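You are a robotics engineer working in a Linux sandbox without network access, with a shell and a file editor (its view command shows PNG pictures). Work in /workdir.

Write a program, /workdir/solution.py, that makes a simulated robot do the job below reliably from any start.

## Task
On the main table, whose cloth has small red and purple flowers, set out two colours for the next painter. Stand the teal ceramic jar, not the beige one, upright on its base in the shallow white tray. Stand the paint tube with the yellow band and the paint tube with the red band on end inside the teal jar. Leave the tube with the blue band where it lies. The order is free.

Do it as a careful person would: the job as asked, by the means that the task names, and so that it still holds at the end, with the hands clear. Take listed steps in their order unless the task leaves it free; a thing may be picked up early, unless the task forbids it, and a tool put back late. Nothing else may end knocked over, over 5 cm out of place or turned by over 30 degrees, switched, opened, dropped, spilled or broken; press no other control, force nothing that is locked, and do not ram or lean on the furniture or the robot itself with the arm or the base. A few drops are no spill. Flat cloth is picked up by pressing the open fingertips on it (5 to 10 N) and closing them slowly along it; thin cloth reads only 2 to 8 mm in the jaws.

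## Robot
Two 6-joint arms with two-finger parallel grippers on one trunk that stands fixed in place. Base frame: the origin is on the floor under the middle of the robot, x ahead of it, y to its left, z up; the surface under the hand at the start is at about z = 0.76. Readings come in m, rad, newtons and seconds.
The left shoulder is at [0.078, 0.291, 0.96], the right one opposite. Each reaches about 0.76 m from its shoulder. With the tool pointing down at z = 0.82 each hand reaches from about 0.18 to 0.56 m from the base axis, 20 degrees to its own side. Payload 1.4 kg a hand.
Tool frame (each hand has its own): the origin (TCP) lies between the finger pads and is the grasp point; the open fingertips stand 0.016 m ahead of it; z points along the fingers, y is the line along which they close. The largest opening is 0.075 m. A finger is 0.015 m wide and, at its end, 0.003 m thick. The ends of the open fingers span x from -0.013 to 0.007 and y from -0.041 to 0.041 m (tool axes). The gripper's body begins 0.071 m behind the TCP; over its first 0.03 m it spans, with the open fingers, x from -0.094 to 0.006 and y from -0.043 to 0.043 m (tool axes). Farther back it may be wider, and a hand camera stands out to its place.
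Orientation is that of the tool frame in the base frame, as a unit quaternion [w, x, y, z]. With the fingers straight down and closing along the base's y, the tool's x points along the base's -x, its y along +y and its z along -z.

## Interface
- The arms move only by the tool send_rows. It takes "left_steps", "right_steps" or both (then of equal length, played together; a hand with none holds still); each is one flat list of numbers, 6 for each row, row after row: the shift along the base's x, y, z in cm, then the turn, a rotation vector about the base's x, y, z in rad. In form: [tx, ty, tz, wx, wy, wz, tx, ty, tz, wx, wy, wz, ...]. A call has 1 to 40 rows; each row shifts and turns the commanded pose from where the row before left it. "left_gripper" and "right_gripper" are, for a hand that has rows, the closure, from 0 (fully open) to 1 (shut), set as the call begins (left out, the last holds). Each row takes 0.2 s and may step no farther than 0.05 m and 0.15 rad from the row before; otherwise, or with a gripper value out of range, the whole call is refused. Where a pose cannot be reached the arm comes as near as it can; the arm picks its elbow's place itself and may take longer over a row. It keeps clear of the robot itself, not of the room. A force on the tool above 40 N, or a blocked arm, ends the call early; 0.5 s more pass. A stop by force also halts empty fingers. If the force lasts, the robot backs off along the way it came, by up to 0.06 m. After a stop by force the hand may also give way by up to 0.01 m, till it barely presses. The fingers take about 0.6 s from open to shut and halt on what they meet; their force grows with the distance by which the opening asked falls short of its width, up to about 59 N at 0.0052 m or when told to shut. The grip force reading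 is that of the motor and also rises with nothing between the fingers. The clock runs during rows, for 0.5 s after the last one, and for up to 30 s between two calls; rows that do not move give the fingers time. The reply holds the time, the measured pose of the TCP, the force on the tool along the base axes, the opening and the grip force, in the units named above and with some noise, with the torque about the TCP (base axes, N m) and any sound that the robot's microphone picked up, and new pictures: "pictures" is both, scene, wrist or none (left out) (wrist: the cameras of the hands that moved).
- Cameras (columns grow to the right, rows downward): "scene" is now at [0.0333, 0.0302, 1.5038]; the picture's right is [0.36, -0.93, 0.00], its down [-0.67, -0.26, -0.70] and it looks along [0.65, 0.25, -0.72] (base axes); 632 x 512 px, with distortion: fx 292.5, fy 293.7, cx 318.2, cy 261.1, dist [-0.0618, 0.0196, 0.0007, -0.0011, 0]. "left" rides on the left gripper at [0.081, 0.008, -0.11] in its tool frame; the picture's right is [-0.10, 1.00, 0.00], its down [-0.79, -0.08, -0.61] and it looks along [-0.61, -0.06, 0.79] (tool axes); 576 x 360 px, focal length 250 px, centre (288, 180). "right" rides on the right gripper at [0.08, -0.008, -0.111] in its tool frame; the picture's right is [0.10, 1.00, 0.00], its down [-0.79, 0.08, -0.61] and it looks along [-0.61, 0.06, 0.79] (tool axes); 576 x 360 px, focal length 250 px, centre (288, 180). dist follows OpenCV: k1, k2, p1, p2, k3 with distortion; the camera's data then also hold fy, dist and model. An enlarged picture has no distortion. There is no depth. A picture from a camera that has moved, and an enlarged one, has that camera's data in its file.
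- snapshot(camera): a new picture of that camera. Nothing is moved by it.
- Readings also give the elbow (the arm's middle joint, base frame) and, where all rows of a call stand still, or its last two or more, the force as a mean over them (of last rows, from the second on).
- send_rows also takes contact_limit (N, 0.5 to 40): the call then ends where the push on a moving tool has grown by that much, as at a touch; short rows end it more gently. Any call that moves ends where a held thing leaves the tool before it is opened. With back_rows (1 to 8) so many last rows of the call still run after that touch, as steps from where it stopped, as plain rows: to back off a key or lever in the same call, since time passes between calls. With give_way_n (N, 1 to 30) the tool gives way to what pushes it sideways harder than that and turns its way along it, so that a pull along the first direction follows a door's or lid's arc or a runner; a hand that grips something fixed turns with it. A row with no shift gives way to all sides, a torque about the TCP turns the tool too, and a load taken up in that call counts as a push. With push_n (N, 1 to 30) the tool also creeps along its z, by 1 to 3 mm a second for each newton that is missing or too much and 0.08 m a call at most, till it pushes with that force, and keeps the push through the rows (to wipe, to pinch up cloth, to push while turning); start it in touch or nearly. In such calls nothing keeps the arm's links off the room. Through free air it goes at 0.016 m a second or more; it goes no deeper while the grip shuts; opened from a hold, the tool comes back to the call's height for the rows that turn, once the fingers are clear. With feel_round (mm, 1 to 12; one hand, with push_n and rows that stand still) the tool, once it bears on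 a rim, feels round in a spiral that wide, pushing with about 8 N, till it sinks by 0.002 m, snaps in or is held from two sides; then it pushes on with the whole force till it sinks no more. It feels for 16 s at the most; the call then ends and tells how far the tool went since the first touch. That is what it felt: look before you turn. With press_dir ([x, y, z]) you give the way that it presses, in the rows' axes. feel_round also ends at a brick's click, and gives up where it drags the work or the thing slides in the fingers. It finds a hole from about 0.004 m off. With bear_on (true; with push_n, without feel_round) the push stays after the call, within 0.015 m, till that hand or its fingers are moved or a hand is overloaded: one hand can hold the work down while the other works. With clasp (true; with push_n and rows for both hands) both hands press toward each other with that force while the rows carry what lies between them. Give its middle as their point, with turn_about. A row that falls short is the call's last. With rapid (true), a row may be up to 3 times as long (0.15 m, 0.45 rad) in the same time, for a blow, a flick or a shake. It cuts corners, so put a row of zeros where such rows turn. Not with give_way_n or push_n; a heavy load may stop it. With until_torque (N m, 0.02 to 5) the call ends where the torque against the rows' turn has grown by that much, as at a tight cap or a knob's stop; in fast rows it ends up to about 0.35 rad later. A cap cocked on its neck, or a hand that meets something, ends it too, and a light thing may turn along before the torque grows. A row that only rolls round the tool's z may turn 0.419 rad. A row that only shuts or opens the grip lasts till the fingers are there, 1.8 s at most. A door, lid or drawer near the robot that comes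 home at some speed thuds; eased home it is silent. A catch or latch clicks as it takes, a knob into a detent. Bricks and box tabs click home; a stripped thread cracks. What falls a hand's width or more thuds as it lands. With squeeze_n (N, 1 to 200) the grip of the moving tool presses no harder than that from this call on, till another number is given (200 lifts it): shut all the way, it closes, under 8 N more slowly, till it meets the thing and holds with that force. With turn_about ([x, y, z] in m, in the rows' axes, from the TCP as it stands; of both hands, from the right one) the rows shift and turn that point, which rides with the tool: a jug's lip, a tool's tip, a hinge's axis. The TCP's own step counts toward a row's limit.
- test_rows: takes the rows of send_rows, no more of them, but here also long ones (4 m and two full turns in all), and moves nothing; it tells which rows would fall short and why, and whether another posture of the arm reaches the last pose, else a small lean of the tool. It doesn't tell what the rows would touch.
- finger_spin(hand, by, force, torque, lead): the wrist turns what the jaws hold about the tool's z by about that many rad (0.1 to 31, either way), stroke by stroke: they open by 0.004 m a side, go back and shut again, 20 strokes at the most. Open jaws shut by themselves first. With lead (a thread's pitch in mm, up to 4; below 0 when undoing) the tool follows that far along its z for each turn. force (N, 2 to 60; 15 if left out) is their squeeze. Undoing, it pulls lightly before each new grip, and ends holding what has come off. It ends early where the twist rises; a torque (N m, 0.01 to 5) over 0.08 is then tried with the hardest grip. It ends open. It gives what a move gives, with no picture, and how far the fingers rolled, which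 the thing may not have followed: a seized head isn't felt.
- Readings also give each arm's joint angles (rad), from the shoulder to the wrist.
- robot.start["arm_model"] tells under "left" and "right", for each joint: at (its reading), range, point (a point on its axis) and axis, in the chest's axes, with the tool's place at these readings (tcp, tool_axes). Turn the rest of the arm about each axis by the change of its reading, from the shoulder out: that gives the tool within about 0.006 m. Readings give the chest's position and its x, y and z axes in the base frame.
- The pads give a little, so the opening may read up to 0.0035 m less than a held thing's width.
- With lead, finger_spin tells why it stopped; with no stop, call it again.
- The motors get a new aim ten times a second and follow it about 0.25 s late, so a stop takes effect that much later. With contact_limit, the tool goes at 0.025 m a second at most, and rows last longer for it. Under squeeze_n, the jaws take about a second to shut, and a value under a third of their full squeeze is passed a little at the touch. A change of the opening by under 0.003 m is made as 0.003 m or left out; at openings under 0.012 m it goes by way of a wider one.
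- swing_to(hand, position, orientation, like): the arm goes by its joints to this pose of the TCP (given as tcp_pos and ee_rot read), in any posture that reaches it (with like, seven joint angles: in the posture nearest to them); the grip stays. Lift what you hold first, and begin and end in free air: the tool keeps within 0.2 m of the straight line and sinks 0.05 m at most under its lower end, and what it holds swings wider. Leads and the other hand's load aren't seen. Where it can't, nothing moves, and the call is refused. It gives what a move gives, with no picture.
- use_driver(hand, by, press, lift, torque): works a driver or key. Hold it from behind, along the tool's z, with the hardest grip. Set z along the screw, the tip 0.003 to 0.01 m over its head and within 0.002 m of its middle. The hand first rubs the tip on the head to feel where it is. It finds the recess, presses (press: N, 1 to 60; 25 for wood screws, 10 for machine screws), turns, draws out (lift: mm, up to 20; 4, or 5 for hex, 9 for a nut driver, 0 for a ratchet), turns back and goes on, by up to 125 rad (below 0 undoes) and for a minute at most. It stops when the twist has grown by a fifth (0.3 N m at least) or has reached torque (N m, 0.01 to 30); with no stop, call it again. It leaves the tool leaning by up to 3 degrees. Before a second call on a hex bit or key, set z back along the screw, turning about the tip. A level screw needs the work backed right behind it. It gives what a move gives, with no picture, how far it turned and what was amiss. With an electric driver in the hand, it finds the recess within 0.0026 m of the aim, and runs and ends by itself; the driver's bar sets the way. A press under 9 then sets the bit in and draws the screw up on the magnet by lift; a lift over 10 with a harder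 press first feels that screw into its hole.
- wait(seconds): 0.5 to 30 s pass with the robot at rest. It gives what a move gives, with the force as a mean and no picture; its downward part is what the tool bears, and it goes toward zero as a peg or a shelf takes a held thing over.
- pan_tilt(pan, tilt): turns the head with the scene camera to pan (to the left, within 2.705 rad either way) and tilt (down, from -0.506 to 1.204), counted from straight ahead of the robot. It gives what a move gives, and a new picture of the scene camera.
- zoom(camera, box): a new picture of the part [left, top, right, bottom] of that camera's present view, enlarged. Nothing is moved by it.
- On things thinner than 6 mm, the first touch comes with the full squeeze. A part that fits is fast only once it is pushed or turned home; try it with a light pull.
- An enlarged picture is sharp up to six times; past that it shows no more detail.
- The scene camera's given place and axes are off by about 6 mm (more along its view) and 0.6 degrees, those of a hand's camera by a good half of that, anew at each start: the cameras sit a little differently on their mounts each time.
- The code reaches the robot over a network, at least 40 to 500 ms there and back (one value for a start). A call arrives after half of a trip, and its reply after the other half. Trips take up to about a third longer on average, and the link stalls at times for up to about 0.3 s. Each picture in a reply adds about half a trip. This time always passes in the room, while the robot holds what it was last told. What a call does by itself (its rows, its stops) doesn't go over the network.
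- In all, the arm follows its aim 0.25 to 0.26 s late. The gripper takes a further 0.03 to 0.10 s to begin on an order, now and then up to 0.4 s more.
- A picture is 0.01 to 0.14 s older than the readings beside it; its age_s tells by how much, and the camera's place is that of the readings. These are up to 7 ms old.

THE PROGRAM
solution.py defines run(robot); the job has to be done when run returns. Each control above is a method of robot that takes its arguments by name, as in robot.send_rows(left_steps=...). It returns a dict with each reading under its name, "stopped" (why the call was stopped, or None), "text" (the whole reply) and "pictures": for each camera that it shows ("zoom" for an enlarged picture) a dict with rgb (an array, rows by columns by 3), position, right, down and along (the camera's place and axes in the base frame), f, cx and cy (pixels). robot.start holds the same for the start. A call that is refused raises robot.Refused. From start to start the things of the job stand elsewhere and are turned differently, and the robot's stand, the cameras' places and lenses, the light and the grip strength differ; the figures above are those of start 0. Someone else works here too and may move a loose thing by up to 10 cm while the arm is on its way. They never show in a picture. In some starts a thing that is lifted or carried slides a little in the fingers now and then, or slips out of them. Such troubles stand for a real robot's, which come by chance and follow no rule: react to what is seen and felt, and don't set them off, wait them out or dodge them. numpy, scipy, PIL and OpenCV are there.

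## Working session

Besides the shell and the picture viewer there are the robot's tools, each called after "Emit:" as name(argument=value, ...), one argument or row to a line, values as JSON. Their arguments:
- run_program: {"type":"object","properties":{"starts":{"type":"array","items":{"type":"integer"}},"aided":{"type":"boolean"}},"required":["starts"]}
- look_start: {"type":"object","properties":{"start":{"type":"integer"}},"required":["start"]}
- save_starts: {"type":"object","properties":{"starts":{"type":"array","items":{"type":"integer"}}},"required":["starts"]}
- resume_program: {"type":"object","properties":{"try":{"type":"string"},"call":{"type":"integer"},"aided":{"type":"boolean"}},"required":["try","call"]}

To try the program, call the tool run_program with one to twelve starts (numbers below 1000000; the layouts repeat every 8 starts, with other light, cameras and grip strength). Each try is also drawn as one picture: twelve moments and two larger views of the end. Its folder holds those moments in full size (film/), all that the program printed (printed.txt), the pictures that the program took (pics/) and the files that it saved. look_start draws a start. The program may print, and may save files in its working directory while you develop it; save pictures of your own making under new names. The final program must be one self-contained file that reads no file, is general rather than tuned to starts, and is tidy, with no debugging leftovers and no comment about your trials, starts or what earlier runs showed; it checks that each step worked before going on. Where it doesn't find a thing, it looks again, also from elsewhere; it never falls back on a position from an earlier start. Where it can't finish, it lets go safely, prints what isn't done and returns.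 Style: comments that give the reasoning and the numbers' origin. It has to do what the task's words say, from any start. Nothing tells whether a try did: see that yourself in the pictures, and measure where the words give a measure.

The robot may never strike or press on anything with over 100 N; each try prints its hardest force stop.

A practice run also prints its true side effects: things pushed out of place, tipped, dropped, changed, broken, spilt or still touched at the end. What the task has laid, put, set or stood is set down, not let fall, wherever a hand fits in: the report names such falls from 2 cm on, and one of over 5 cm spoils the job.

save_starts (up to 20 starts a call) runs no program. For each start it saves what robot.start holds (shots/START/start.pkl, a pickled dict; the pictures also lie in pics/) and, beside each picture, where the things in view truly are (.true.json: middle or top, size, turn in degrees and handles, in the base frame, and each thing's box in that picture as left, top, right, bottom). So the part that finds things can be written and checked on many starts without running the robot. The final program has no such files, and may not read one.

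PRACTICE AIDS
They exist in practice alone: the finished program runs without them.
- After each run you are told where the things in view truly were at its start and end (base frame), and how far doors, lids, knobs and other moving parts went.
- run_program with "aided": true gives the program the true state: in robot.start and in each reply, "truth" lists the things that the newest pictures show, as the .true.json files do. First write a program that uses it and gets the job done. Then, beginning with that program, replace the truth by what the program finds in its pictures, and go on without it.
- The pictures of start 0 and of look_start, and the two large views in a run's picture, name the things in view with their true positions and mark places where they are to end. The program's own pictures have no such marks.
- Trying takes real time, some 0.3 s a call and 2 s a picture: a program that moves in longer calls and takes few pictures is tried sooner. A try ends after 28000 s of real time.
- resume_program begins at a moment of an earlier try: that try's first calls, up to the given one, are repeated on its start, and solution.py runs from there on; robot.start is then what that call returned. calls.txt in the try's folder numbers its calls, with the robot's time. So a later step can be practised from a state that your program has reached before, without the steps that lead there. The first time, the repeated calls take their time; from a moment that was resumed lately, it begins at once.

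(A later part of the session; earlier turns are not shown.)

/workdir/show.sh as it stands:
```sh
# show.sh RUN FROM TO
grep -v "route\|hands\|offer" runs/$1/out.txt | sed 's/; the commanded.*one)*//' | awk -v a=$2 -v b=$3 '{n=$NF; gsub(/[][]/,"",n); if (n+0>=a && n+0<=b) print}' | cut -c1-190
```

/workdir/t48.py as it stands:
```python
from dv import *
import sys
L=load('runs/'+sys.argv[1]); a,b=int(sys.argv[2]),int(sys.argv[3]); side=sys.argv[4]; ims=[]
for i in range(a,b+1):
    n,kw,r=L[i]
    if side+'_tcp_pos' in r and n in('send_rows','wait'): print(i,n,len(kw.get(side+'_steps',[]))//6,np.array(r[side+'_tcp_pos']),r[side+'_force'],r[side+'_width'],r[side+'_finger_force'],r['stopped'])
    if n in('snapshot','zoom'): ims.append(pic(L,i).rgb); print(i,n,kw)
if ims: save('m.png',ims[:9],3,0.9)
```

Emit:
run_program(
  starts=[39,40,41,42,43,44,45,46,47,48],
)

```text
start 39: the program ran to its end; ended at 479 s after 266 calls; force stops 0; side effects: none; picture: runs/084_start39/film.png
truly, at the start (base frame, m): brush jar middle [0.78, 0.16, 0.825], turned 90.0 degrees; white paint tray top [0.58, 0.16, 0.763], turned 90.0 degrees; lemon yellow paint tube middle [0.518, -0.05, 0.771], turned -174.0 degrees; brush jar top [0.78, 0.16, 0.764], turned 90.0 degrees; cadmium red paint tube middle [0.518, -0.1, 0.771], turned 178.0 degrees; ultramarine paint tube middle [0.518, -0.15, 0.771], turned 170.0 degrees; paint tray middle [0.58, 0.16, 0.772], turned 90.0 degrees; drawing pencil middle [0.52, -0.34, 0.764], turned 110.0 degrees; silk flower sprig middle [0.72, -0.05, 0.78], turned 100.0 degrees
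truly, at the end (base frame, m): brush jar middle [0.587, 0.161, 0.829], turned 91.0 degrees; white paint tray top [0.58, 0.16, 0.763], turned 90.0 degrees; lemon yellow paint tube middle [0.599, 0.176, 0.818], turned 81.0 degrees; brush jar top [0.587, 0.161, 0.768], turned 91.0 degrees; cadmium red paint tube middle [0.598, 0.157, 0.819], turned 69.0 degrees; drawing pencil middle [0.52, -0.34, 0.764], turned 110.0 degrees; paper sign middle [0.54, -0.64, 0.76], its own corners [[0.658, -0.501, 0.76], [0.448, -0.483, 0.76], [0.422, -0.779, 0.76], [0.632, -0.797, 0.76]], 100% lying open
Setback: the jar is not where it was   [25]
Done: the teal jar stands in the tray, with both tubes in it.   [266]

start 40: the program ran to its end; ended at 398 s after 254 calls; force stops 0; side effects: none; picture: runs/084_start40/film.png
truly, at the start (base frame, m): brush jar middle [0.78, 0.16, 0.825], turned 90.0 degrees; white paint tray top [0.58, 0.16, 0.763], turned 90.0 degrees; lemon yellow paint tube middle [0.518, -0.05, 0.771], turned -174.0 degrees; cadmium red paint tube middle [0.518, -0.1, 0.771], turned 178.0 degrees; paint tray middle [0.58, 0.16, 0.772], turned 90.0 degrees; ultramarine paint tube middle [0.518, -0.15, 0.771], turned 170.0 degrees; drawing pencil middle [0.52, -0.34, 0.764], turned 110.0 degrees
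truly, at the end (base frame, m): brush jar middle [0.58, 0.159, 0.829], turned 84.0 degrees; white paint tray top [0.58, 0.16, 0.763], turned 90.0 degrees; lemon yellow paint tube middle [0.593, 0.176, 0.818], turned 67.0 degrees; brush jar top [0.58, 0.159, 0.768], turned 84.0 degrees; cadmium red paint tube middle [0.588, 0.154, 0.819], turned 62.0 degrees; drawing pencil middle [0.52, -0.34, 0.764], turned 110.0 degrees; paper sign middle [0.54, -0.64, 0.76], its own corners [[0.658, -0.501, 0.76], [0.448, -0.483, 0.76], [0.422, -0.779, 0.76], [0.632, -0.797, 0.76]], 100% lying open
Setback: a move ended early (stopped in row 4 (left hand): the arm was blocked; the commanded pose is now the measured one)   [33]
Setback: a move ended early (stopped in row 5 (left hand): the arm was blocked; the commanded pose is now the measured one)   [38]
Done: the teal jar stands in the tray, with both tubes in it.   [254]

start 41: the program ran to its end; ended at 617 s after 353 calls; force stops 0; side effects: none; picture: runs/084_start41/film.png
truly, at the start (base frame, m): brush jar middle [0.78, 0.21, 0.825], turned 90.0 degrees; white paint tray top [0.58, 0.21, 0.763], turned 90.0 degrees; lemon yellow paint tube middle [0.518, 0.0, 0.771], turned -174.0 degrees; cadmium red paint tube middle [0.518, -0.05, 0.771], turned 178.0 degrees; ultramarine paint tube middle [0.518, -0.1, 0.771], turned 170.0 degrees; paint tray middle [0.58, 0.21, 0.772], turned 90.0 degrees; drawing pencil middle [0.52, -0.29, 0.764], turned 110.0 degrees
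truly, at the end (base frame, m): brush jar middle [0.582, 0.212, 0.829], turned 105.0 degrees; white paint tray top [0.58, 0.21, 0.763], turned 90.0 degrees; lemon yellow paint tube middle [0.589, 0.23, 0.818], turned 80.0 degrees; brush jar top [0.582, 0.212, 0.768], turned 105.0 degrees; cadmium red paint tube middle [0.591, 0.208, 0.819], turned 80.0 degrees; paper sign middle [0.54, -0.59, 0.76], its own corners [[0.658, -0.451, 0.76], [0.448, -0.433, 0.76], [0.422, -0.729, 0.76], [0.632, -0.747, 0.76]], 100% lying open; drawing pencil middle [0.52, -0.29, 0.764], turned 110.0 degrees
Setback: the jar is not where it was   [25]
Setback: the red tube is not as it should be in the fingers   [238]
Done: the teal jar stands in the tray, with both tubes in it.   [353]

start 42: the program ran to its end; ended at 455 s after 298 calls; force stops 0; side effects: none; picture: runs/084_start42/film.png
truly, at the start (base frame, m): brush jar middle [0.78, 0.16, 0.825], turned 90.0 degrees; white paint tray top [0.58, 0.16, 0.763], turned 90.0 degrees; lemon yellow paint tube middle [0.518, -0.05, 0.771], turned -174.0 degrees; brush jar top [0.78, 0.16, 0.764], turned 90.0 degrees; cadmium red paint tube middle [0.518, -0.1, 0.771], turned 178.0 degrees; paint tray middle [0.58, 0.16, 0.772], turned 90.0 degrees; ultramarine paint tube middle [0.518, -0.15, 0.771], turned 170.0 degrees; drawing pencil middle [0.52, -0.34, 0.764], turned 110.0 degrees
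truly, at the end (base frame, m): brush jar middle [0.586, 0.159, 0.829], turned 77.0 degrees; white paint tray top [0.58, 0.16, 0.763], turned 90.0 degrees; lemon yellow paint tube middle [0.593, 0.177, 0.817], turned 78.0 degrees; brush jar top [0.586, 0.159, 0.768], turned 77.0 degrees; cadmium red paint tube middle [0.595, 0.155, 0.819], turned 79.0 degrees; drawing pencil middle [0.52, -0.34, 0.764], turned 110.0 degrees; paper sign middle [0.54, -0.64, 0.76], its own corners [[0.658, -0.501, 0.76], [0.448, -0.483, 0.76], [0.422, -0.779, 0.76], [0.632, -0.797, 0.76]], 100% lying open
Done: the teal jar stands in the tray, with both tubes in it.   [298]

start 43: the program ran to its end; ended at 490 s after 269 calls; force stops 0; side effects: none; picture: runs/084_start43/film.png
truly, at the start (base frame, m): brush jar middle [0.78, 0.16, 0.825], turned 90.0 degrees; white paint tray top [0.58, 0.16, 0.763], turned 90.0 degrees; lemon yellow paint tube middle [0.518, -0.05, 0.771], turned -174.0 degrees; cadmium red paint tube middle [0.518, -0.1, 0.771], turned 178.0 degrees; ultramarine paint tube middle [0.518, -0.149, 0.771], turned 170.0 degrees; drawing pencil middle [0.52, -0.34, 0.764], turned 110.0 degrees; paint tray middle [0.58, 0.16, 0.772], turned 90.0 degrees; silk flower sprig middle [0.72, -0.05, 0.78], turned 100.0 degrees
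truly, at the end (base frame, m): brush jar middle [0.585, 0.158, 0.829], turned 81.0 degrees; white paint tray top [0.58, 0.16, 0.763], turned 90.0 degrees; lemon yellow paint tube middle [0.598, 0.175, 0.818], turned 78.0 degrees; brush jar top [0.585, 0.158, 0.768], turned 81.0 degrees; cadmium red paint tube middle [0.593, 0.155, 0.819], turned 76.0 degrees; drawing pencil middle [0.52, -0.34, 0.764], turned 110.0 degrees; paper sign middle [0.54, -0.64, 0.76], its own corners [[0.658, -0.501, 0.76], [0.449, -0.483, 0.76], [0.423, -0.779, 0.76], [0.632, -0.797, 0.76]], 100% lying open
Done: the teal jar stands in the tray, with both tubes in it.   [269]

start 44: the program ran to its end; ended at 406 s after 242 calls; force stops 0; side effects: none; picture: runs/084_start44/film.png
truly, at the start (base frame, m): brush jar middle [0.78, 0.16, 0.825], turned 90.0 degrees; white paint tray top [0.58, 0.16, 0.763], turned 90.0 degrees; lemon yellow paint tube middle [0.518, -0.05, 0.771], turned -174.0 degrees; brush jar top [0.78, 0.16, 0.764], turned 90.0 degrees; cadmium red paint tube middle [0.518, -0.1, 0.771], turned 178.0 degrees; ultramarine paint tube middle [0.518, -0.149, 0.771], turned 170.0 degrees
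truly, at the end (base frame, m): brush jar middle [0.587, 0.159, 0.829], turned 83.0 degrees; lemon yellow paint tube middle [0.586, 0.153, 0.817], turned -166.0 degrees; cadmium red paint tube middle [0.591, 0.175, 0.821], turned -108.0 degrees; drawing pencil middle [0.52, -0.34, 0.764], turned 110.0 degrees; paper sign middle [0.54, -0.64, 0.76], its own corners [[0.658, -0.501, 0.76], [0.449, -0.483, 0.76], [0.423, -0.779, 0.76], [0.632, -0.797, 0.76]], 100% lying open
Done: the teal jar stands in the tray, with both tubes in it.   [242]

start 45: the program ran to its end; ended at 514 s after 285 calls; force stops 2, the hardest at 50 N; side effects: table tube is still touched; picture: runs/084_start45/film.png
truly, at the start (base frame, m): brush jar middle [0.78, 0.21, 0.825], turned 90.0 degrees; white paint tray top [0.58, 0.21, 0.763], turned 90.0 degrees; lemon yellow paint tube middle [0.518, 0.0, 0.771], turned -174.0 degrees; brush jar top [0.78, 0.21, 0.764], turned 90.0 degrees; cadmium red paint tube middle [0.518, -0.05, 0.771], turned 178.0 degrees; ultramarine paint tube middle [0.518, -0.099, 0.771], turned 170.0 degrees; drawing pencil middle [0.52, -0.29, 0.764], turned 110.0 degrees; paint tray middle [0.58, 0.21, 0.772], turned 90.0 degrees
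truly, at the end (base frame, m): brush jar middle [0.603, 0.211, 0.829], turned 115.0 degrees; white paint tray top [0.585, 0.21, 0.763], turned 90.0 degrees; lemon yellow paint tube middle [0.382, -0.071, 0.854], turned -77.0 degrees; cadmium red paint tube middle [0.518, -0.05, 0.771], turned 178.0 degrees; ultramarine paint tube middle [0.518, -0.099, 0.771], turned 170.0 degrees; drawing pencil middle [0.52, -0.29, 0.764], turned 110.0 degrees; paint tray middle [0.585, 0.21, 0.772], turned 90.0 degrees; silk flower sprig middle [0.72, 0.0, 0.78], turned 100.0 degrees; red ink pad middle [0.74, -0.23, 0.767], turned 90.0 degrees
reach)   [265]
Setback: a move ended early (out of reach)   [267]
Setback: a move ended early (out of reach)   [269]
Setback: a move ended early (stopped in row 2 (right hand): the held thing left the tool; the commanded pose is now the measured one)   [271]
Setback: a move ended early (out of reach)   [273]
Setback: a move ended early (out of reach)   [275]
Setback: a move ended early (out of reach)   [277]
Setback: a move ended early (out of reach)   [279]
Setback: a move ended early (out of reach)   [281]
Setback: a move ended early (out of reach)   [283]
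Setback: a move ended early (out of reach)   [285]
Not done: the yellow tube is not in the jar; the red tube is not in the jar   [285]

start 46: the program ran to its end; ended at 408 s after 257 calls; force stops 0; side effects: none; picture: runs/084_start46/film.png
truly, at the start (base frame, m): brush jar middle [0.78, 0.16, 0.825], turned 90.0 degrees; white paint tray top [0.58, 0.16, 0.763], turned 90.0 degrees; lemon yellow paint tube middle [0.518, -0.05, 0.771], turned -174.0 degrees; brush jar top [0.78, 0.16, 0.764], turned 90.0 degrees; cadmium red paint tube middle [0.518, -0.1, 0.771], turned 178.0 degrees; paint tray middle [0.58, 0.16, 0.772], turned 90.0 degrees; ultramarine paint tube middle [0.518, -0.15, 0.771], turned 170.0 degrees; drawing pencil middle [0.52, -0.34, 0.764], turned 110.0 degrees
truly, at the end (base frame, m): brush jar middle [0.586, 0.16, 0.829], turned 89.0 degrees; lemon yellow paint tube middle [0.587, 0.155, 0.816], turned -159.0 degrees; cadmium red paint tube middle [0.588, 0.177, 0.821], turned -98.0 degrees; drawing pencil middle [0.52, -0.34, 0.764], turned 110.0 degrees; paper sign middle [0.54, -0.64, 0.76], its own corners [[0.658, -0.501, 0.76], [0.448, -0.483, 0.76], [0.422, -0.779, 0.76], [0.632, -0.797, 0.76]], 100% lying open
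Setback: the jar is not where it was   [25]
Done: the teal jar stands in the tray, with both tubes in it.   [257]

start 47: the program ran to its end; ended at 214 s after 106 calls; force stops 0; side effects: brush jar tipped; brush jar was dropped, not set down; brush jar was let fall 8 cm into its place; picture: runs/084_start47/film.png
truly, at the start (base frame, m): brush jar middle [0.78, 0.16, 0.825], turned 90.0 degrees; white paint tray top [0.58, 0.16, 0.763], turned 90.0 degrees; lemon yellow paint tube middle [0.518, -0.05, 0.771], turned -174.0 degrees; brush jar top [0.78, 0.16, 0.764], turned 90.0 degrees; cadmium red paint tube middle [0.518, -0.1, 0.771], turned 178.0 degrees; paint tray middle [0.58, 0.16, 0.772], turned 90.0 degrees; ultramarine paint tube middle [0.518, -0.15, 0.771], turned 170.0 degrees; drawing pencil middle [0.52, -0.34, 0.764], turned 110.0 degrees
truly, at the end (base frame, m): brush jar middle [0.76, 0.216, 0.801], turned 101.0 degrees; white paint tray top [0.564, 0.161, 0.763], turned 97.0 degrees; lemon yellow paint tube middle [0.518, -0.05, 0.771], turned -174.0 degrees; brush jar top [0.7, 0.203, 0.797], turned 101.0 degrees; cadmium red paint tube middle [0.518, -0.1, 0.771], turned 178.0 degrees; drawing pencil middle [0.52, -0.34, 0.764], turned 110.0 degrees; paper sign middle [0.54, -0.64, 0.76], its own corners [[0.658, -0.501, 0.76], [0.448, -0.483, 0.76], [0.422, -0.779, 0.76], [0.632, -0.797, 0.76]], 100% lying open
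Setback: a move ended early (stopped in row 5 (left hand): the held thing left the tool; the commanded pose is now the measured one)   [33]
Setback: a move ended early (stopped in row 11 (left hand): the held thing left the tool; the commanded pose is now the measured one)   [55]
Setback: the jar is not where it was   [64]
Setback: the jar is not where it was   [74]
Setback: the jar is not where it was   [82]
Setback: the jar is not where it was   [92]
Setback: the jar is not where it was   [102]
Not done: the teal jar is not in the tray; the yellow tube is not in the jar; the red tube is not in the jar   [106]

start 48: the program ran to its end; ended at 410 s after 268 calls; force stops 0; side effects: none; picture: runs/084_start48/film.png
truly, at the start (base frame, m): brush jar middle [0.78, 0.16, 0.825], turned 90.0 degrees; white paint tray top [0.58, 0.16, 0.763], turned 90.0 degrees; lemon yellow paint tube middle [0.518, -0.05, 0.771], turned -174.0 degrees; brush jar top [0.78, 0.16, 0.764], turned 90.0 degrees; cadmium red paint tube middle [0.518, -0.1, 0.771], turned 178.0 degrees; ultramarine paint tube middle [0.518, -0.15, 0.771], turned 170.0 degrees; paint tray middle [0.58, 0.16, 0.772], turned 90.0 degrees; drawing pencil middle [0.52, -0.34, 0.764], turned 110.0 degrees
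truly, at the end (base frame, m): brush jar middle [0.589, 0.159, 0.829], turned 77.0 degrees; white paint tray top [0.58, 0.16, 0.763], turned 90.0 degrees; lemon yellow paint tube middle [0.596, 0.174, 0.816], turned 83.0 degrees; brush jar top [0.589, 0.159, 0.768], turned 77.0 degrees; cadmium red paint tube middle [0.597, 0.155, 0.819], turned 77.0 degrees; drawing pencil middle [0.52, -0.34, 0.764], turned 110.0 degrees; paper sign middle [0.54, -0.64, 0.76], its own corners [[0.658, -0.501, 0.76], [0.448, -0.483, 0.76], [0.422, -0.779, 0.76], [0.632, -0.797, 0.76]], 100% lying open
Done: the teal jar stands in the tray, with both tubes in it.   [268]
```

```bash
cd /workdir; bash show.sh 084_start47 15 66; python3 t48.py 084_start47 28 58 left | cut -c1-150; cp m.png m47.png; echo; bash show.sh 084_start40 21 50
```

```text
  mount left [ 6.8 -1.5 -8.9]   [15]
  mount right [ 1.2  1.  -4.4]   [15]
  survey tea [773. 153. 826.] -4 0.82; whi [575. 154. 772.] 90 0.92; yel [508. -55. 769.] -175 0.97; red [ 508. -103.  769.] 178 0.97; blu [ 508. -152.  769.] 170 0.94;   [15]
  scene [-0.24 -0.53] 1.006 4   [15]
  survey tea [773. 153. 826.] -11 0.82; whi [575. 154. 772.] 90 0.94; yel [508. -55. 769.] -175 0.97; red [ 508. -103.  769.] 178 0.96; blu [ 508. -152.  769.] 170 0.94;   [21]
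  tilt 68 0.0106 0.62 0.0145   [21]
  jar seen 0.93 [-2.   0.   1.6] True 1.213   [23]
  tilt 68 0.0106 0.62 0.0145   [23]
  jar seen 0.93 [ 2.5 -0.6  0.3] False 1.271   [25]
  tilt 66 0.0123 0.62 0.0158   [25]
  jar seen 0.92 [-0.1  0.1 -2.3] False 0.627   [27]
  tilt 66 0.0123 0.62 0.0158   [27]
  jar seen 0.97 [-0.   0.   0.5] False 0.621   [29]
  miss [ 0.3  0.7 -1.3]   [29]
  width 0.0064 50.1   [30]
  stopped stopped in row 5 (left hand): the held thing left the tool   [33]
Setback: a move ended early (stopped in row 5 (left hand): the held thing left the tool   [33]
  recover left teal jar 0.0 38.0 [0.763  0.1929 1.0055]   [34]
  recover right None 0.075 0.0 [ 0.2527 -0.4711  0.9996]   [35]
  survey tea [753. 173. 826.] 4 0.77; whi [575. 154. 772.] 90 0.92; yel [508. -55. 769.] -175 0.97; red [ 508. -103.  769.] 178 0.96; blu [ 508. -152.  769.] 170 0.94;   [40]
  tilt 63 0.0161 0.75 0.0193   [40]
  jar seen 0.97 [-1.9  0.   1.4] True 1.354   [42]
  tilt 63 0.0161 0.75 0.0193   [42]
  jar seen 0.7 [ 3.8 -0.9 -8.9] False 1.299   [44]
  tilt 63 0.0161 0.75 0.0193   [44]
  jar seen 0.84 [-0.1 -0.4  1.8] False 0.723   [46]
  tilt 63 0.0161 0.75 0.0193   [46]
  jar seen 0.95 [ 0.  -0.8 -0.1] False 0.761   [48]
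  miss [-1.4  1.  -2.1]   [48]
  width 0.0076 49.8   [49]
  held 0.88 [  6.   4.  -2.  52. -38.   0.] 0.0064   [53]
  head 0.74 [-5. -1.  0. -2.  3. -0.] [0.735  0.1796 0.8219] [-0.0429 -0.0537  0.9976]   [54]
  stopped stopped in row 11 (left hand): the held thing left the tool   [55]
Setback: a move ended early (stopped in row 11 (left hand): the held thing left the tool   [55]
  recover left teal jar 0.0 30.6 [0.6594 0.201  0.9976]   [56]
  recover right None 0.075 0.0 [ 0.2526 -0.4711  0.9996]   [57]
  survey tea [725. 200. 826.] -66 0.45; whi [560. 155. 772.] 96 0.91; yel [508. -55. 769.] -175 0.97; red [ 508. -103.  769.] 178 0.96; blu [ 508. -152.  769.] 170 0.96;   [62]
  tilt 55 0.017 0.8 0.0267   [62]
  jar seen 0.18 [24.9 -3.  -0.3] True 1.557   [64]
Setback: the jar is not where it was   [64]
  recover left None 0.0451 0.0 [0.6343 0.2484 0.9298]   [65]
  recover right None 0.075 0.0 [ 0.2526 -0.4711  0.9995]   [65]
28 send_rows 12 [0.7795 0.1924 0.8953] [-4.0, 1.4, 0.6] 0.0451 0.0 None
29 snapshot {'camera': 'left'}
30 send_rows 3 [0.7797 0.1907 0.8956] [-9.4, 2.5, 2.3] 0.0064 50.1 None
31 send_rows 5 [0.7811 0.1903 0.8997] [-16.1, 3.3, -2.6] 0.0062 49.9 None
32 send_rows 10 [0.7576 0.1959 0.9358] [-1.7, 0.1, -5.7] 0.0062 50.1 None
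33 send_rows 5 [0.764  0.1945 1.0118] [0.9, 0.4, -0.8] 0.0 38.2 stopped in row 5 (left hand): the held thing left the tool; the commanded pose is now 
34 wait 0 [0.764  0.1946 1.0119] [0.6, 0.6, -0.2] 0.0 38.0 None
35 send_rows 3 [0.7639 0.1943 1.0118] [-3.4, 0.2, -0.5] 0.0199 0.2 None
36 send_rows 29 [0.2553 0.4756 1.0054] [-2.1, -1.6, -2.6] 0.0199 0.1 None
37 zoom {'camera': 'scene', 'box': [176, 158, 357, 305]}
38 zoom {'camera': 'scene', 'box': [299, 159, 480, 305]}
39 zoom {'camera': 'scene', 'box': [134, 237, 369, 428]}
40 zoom {'camera': 'scene', 'box': [282, 238, 517, 428]}
41 send_rows 26 [0.6647 0.2277 0.9372] [-5.3, 1.7, -0.6] 0.0451 0.0 None
42 snapshot {'camera': 'left'}
43 send_rows 7 [0.7054 0.2201 0.9306] [-6.2, 1.0, 0.1] 0.0451 0.0 None
44 snapshot {'camera': 'left'}
45 send_rows 12 [0.7665 0.2125 0.9288] [-9.7, 0.9, -0.6] 0.0451 0.1 None
46 snapshot {'camera': 'left'}
47 send_rows 15 [0.7653 0.2135 0.8931] [1.4, -0.9, 0.6] 0.0451 0.1 None
48 snapshot {'camera': 'left'}
49 send_rows 3 [0.7651 0.2131 0.8923] [0.6, -0.4, 2.1] 0.0076 49.8 None
50 send_rows 5 [0.7674 0.2125 0.8973] [-5.5, 0.8, -2.9] 0.007 50.1 None
51 send_rows 10 [0.7481 0.216  0.9349] [10.0, -1.6, -4.7] 0.0064 50.1 None
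52 send_rows 4 [0.7452 0.2162 0.9557] [-3.6, 1.0, -5.2] 0.0064 49.9 None
53 snapshot {'camera': 'left'}
54 zoom {'camera': 'scene', 'box': [202, 173, 319, 268]}
55 send_rows 18 [0.6603 0.2026 1.0086] [0.6, 1.1, -0.5] 0.0 30.3 stopped in row 11 (left hand): the held thing left the tool; the commanded pose is no
56 wait 0 [0.6603 0.2026 1.0087] [-0.1, 0.3, 0.2] 0.0 30.6 None
57 send_rows 3 [0.6603 0.2024 1.0087] [0.1, 0.5, -0.6] 0.0199 0.0 None
58 send_rows 26 [0.2555 0.4804 1.0069] [3.3, 1.9, 2.4] 0.0199 0.1 None

  survey tea [766. 155. 826.] 67 0.82; whi [569. 155. 772.] 90 0.97; yel [503. -53. 769.] -174 0.97; red [ 504. -102.  769.] 178 0.97; blu [ 504. -151.  769.] 170 0.94;   [21]
  tilt 65 0.014 0.62 0.0173   [21]
  jar seen 0.88 [-4.6  1.1  2.5] True 1.237   [23]
  tilt 65 0.014 0.62 0.0173   [23]
  jar seen 0.88 [ 3.8 -0.7 -0.8] False 1.236   [25]
  tilt 65 0.0144 0.65 0.0177   [25]
  jar seen 0.92 [-6.1  0.7 -2. ] False 0.588   [27]
  tilt 66 0.0123 0.62 0.0158   [27]
  jar seen 0.99 [ 2.  -1.   0.3] False 0.66   [29]
  miss [-3.1  1.5  1.1]   [29]
  width 0.0103 59.1   [30]
  stopped stopped in row 4 (left hand): the arm was blocked   [33]
Setback: a move ended early (stopped in row 4 (left hand): the arm was blocked   [33]
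  recover left teal jar 0.0067 59.1 [0.7428 0.1984 0.9158]   [34]
  recover right None 0.075 0.0 [ 0.2519 -0.4716  0.9989]   [34]
  held 0.97 [  15.   -3.   -1.    5. -136.   -0.] 0.0067   [35]
  head 0.74 [ -3.  -3.   1.   1. -17.   0.] [0.7325 0.163  0.7893] [-0.0446 -0.0513  0.9977]   [36]
  stopped stopped in row 5 (left hand): the arm was blocked   [38]
Setback: a move ended early (stopped in row 5 (left hand): the arm was blocked   [38]
  recover left teal jar 0.0067 58.6 [0.7156 0.1999 0.914 ]   [39]
  recover right None 0.075 0.1 [ 0.2519 -0.4716  0.9989]   [39]
  held 0.97 [-1.  0. -1.  2. 15.  0.] 0.0067   [40]
  head 0.7 [  2.  -0.   0.   2. -15.  -0.] [0.6976 0.1715 0.7867] [ 0.0614 -0.0834  0.9946]   [41]
  held 0.96 [  2.  -0.   1.  -0. -15.  -0.] 0.0067   [46]
  head 0.73 [ 3. -2. -2. -5. 11. -0.] [0.5745 0.1535 0.8177] [-0.0118  0.0054  0.9999]   [47]
  tray 0.82 [0.5686 0.1549 0.76  ]   [47]
```

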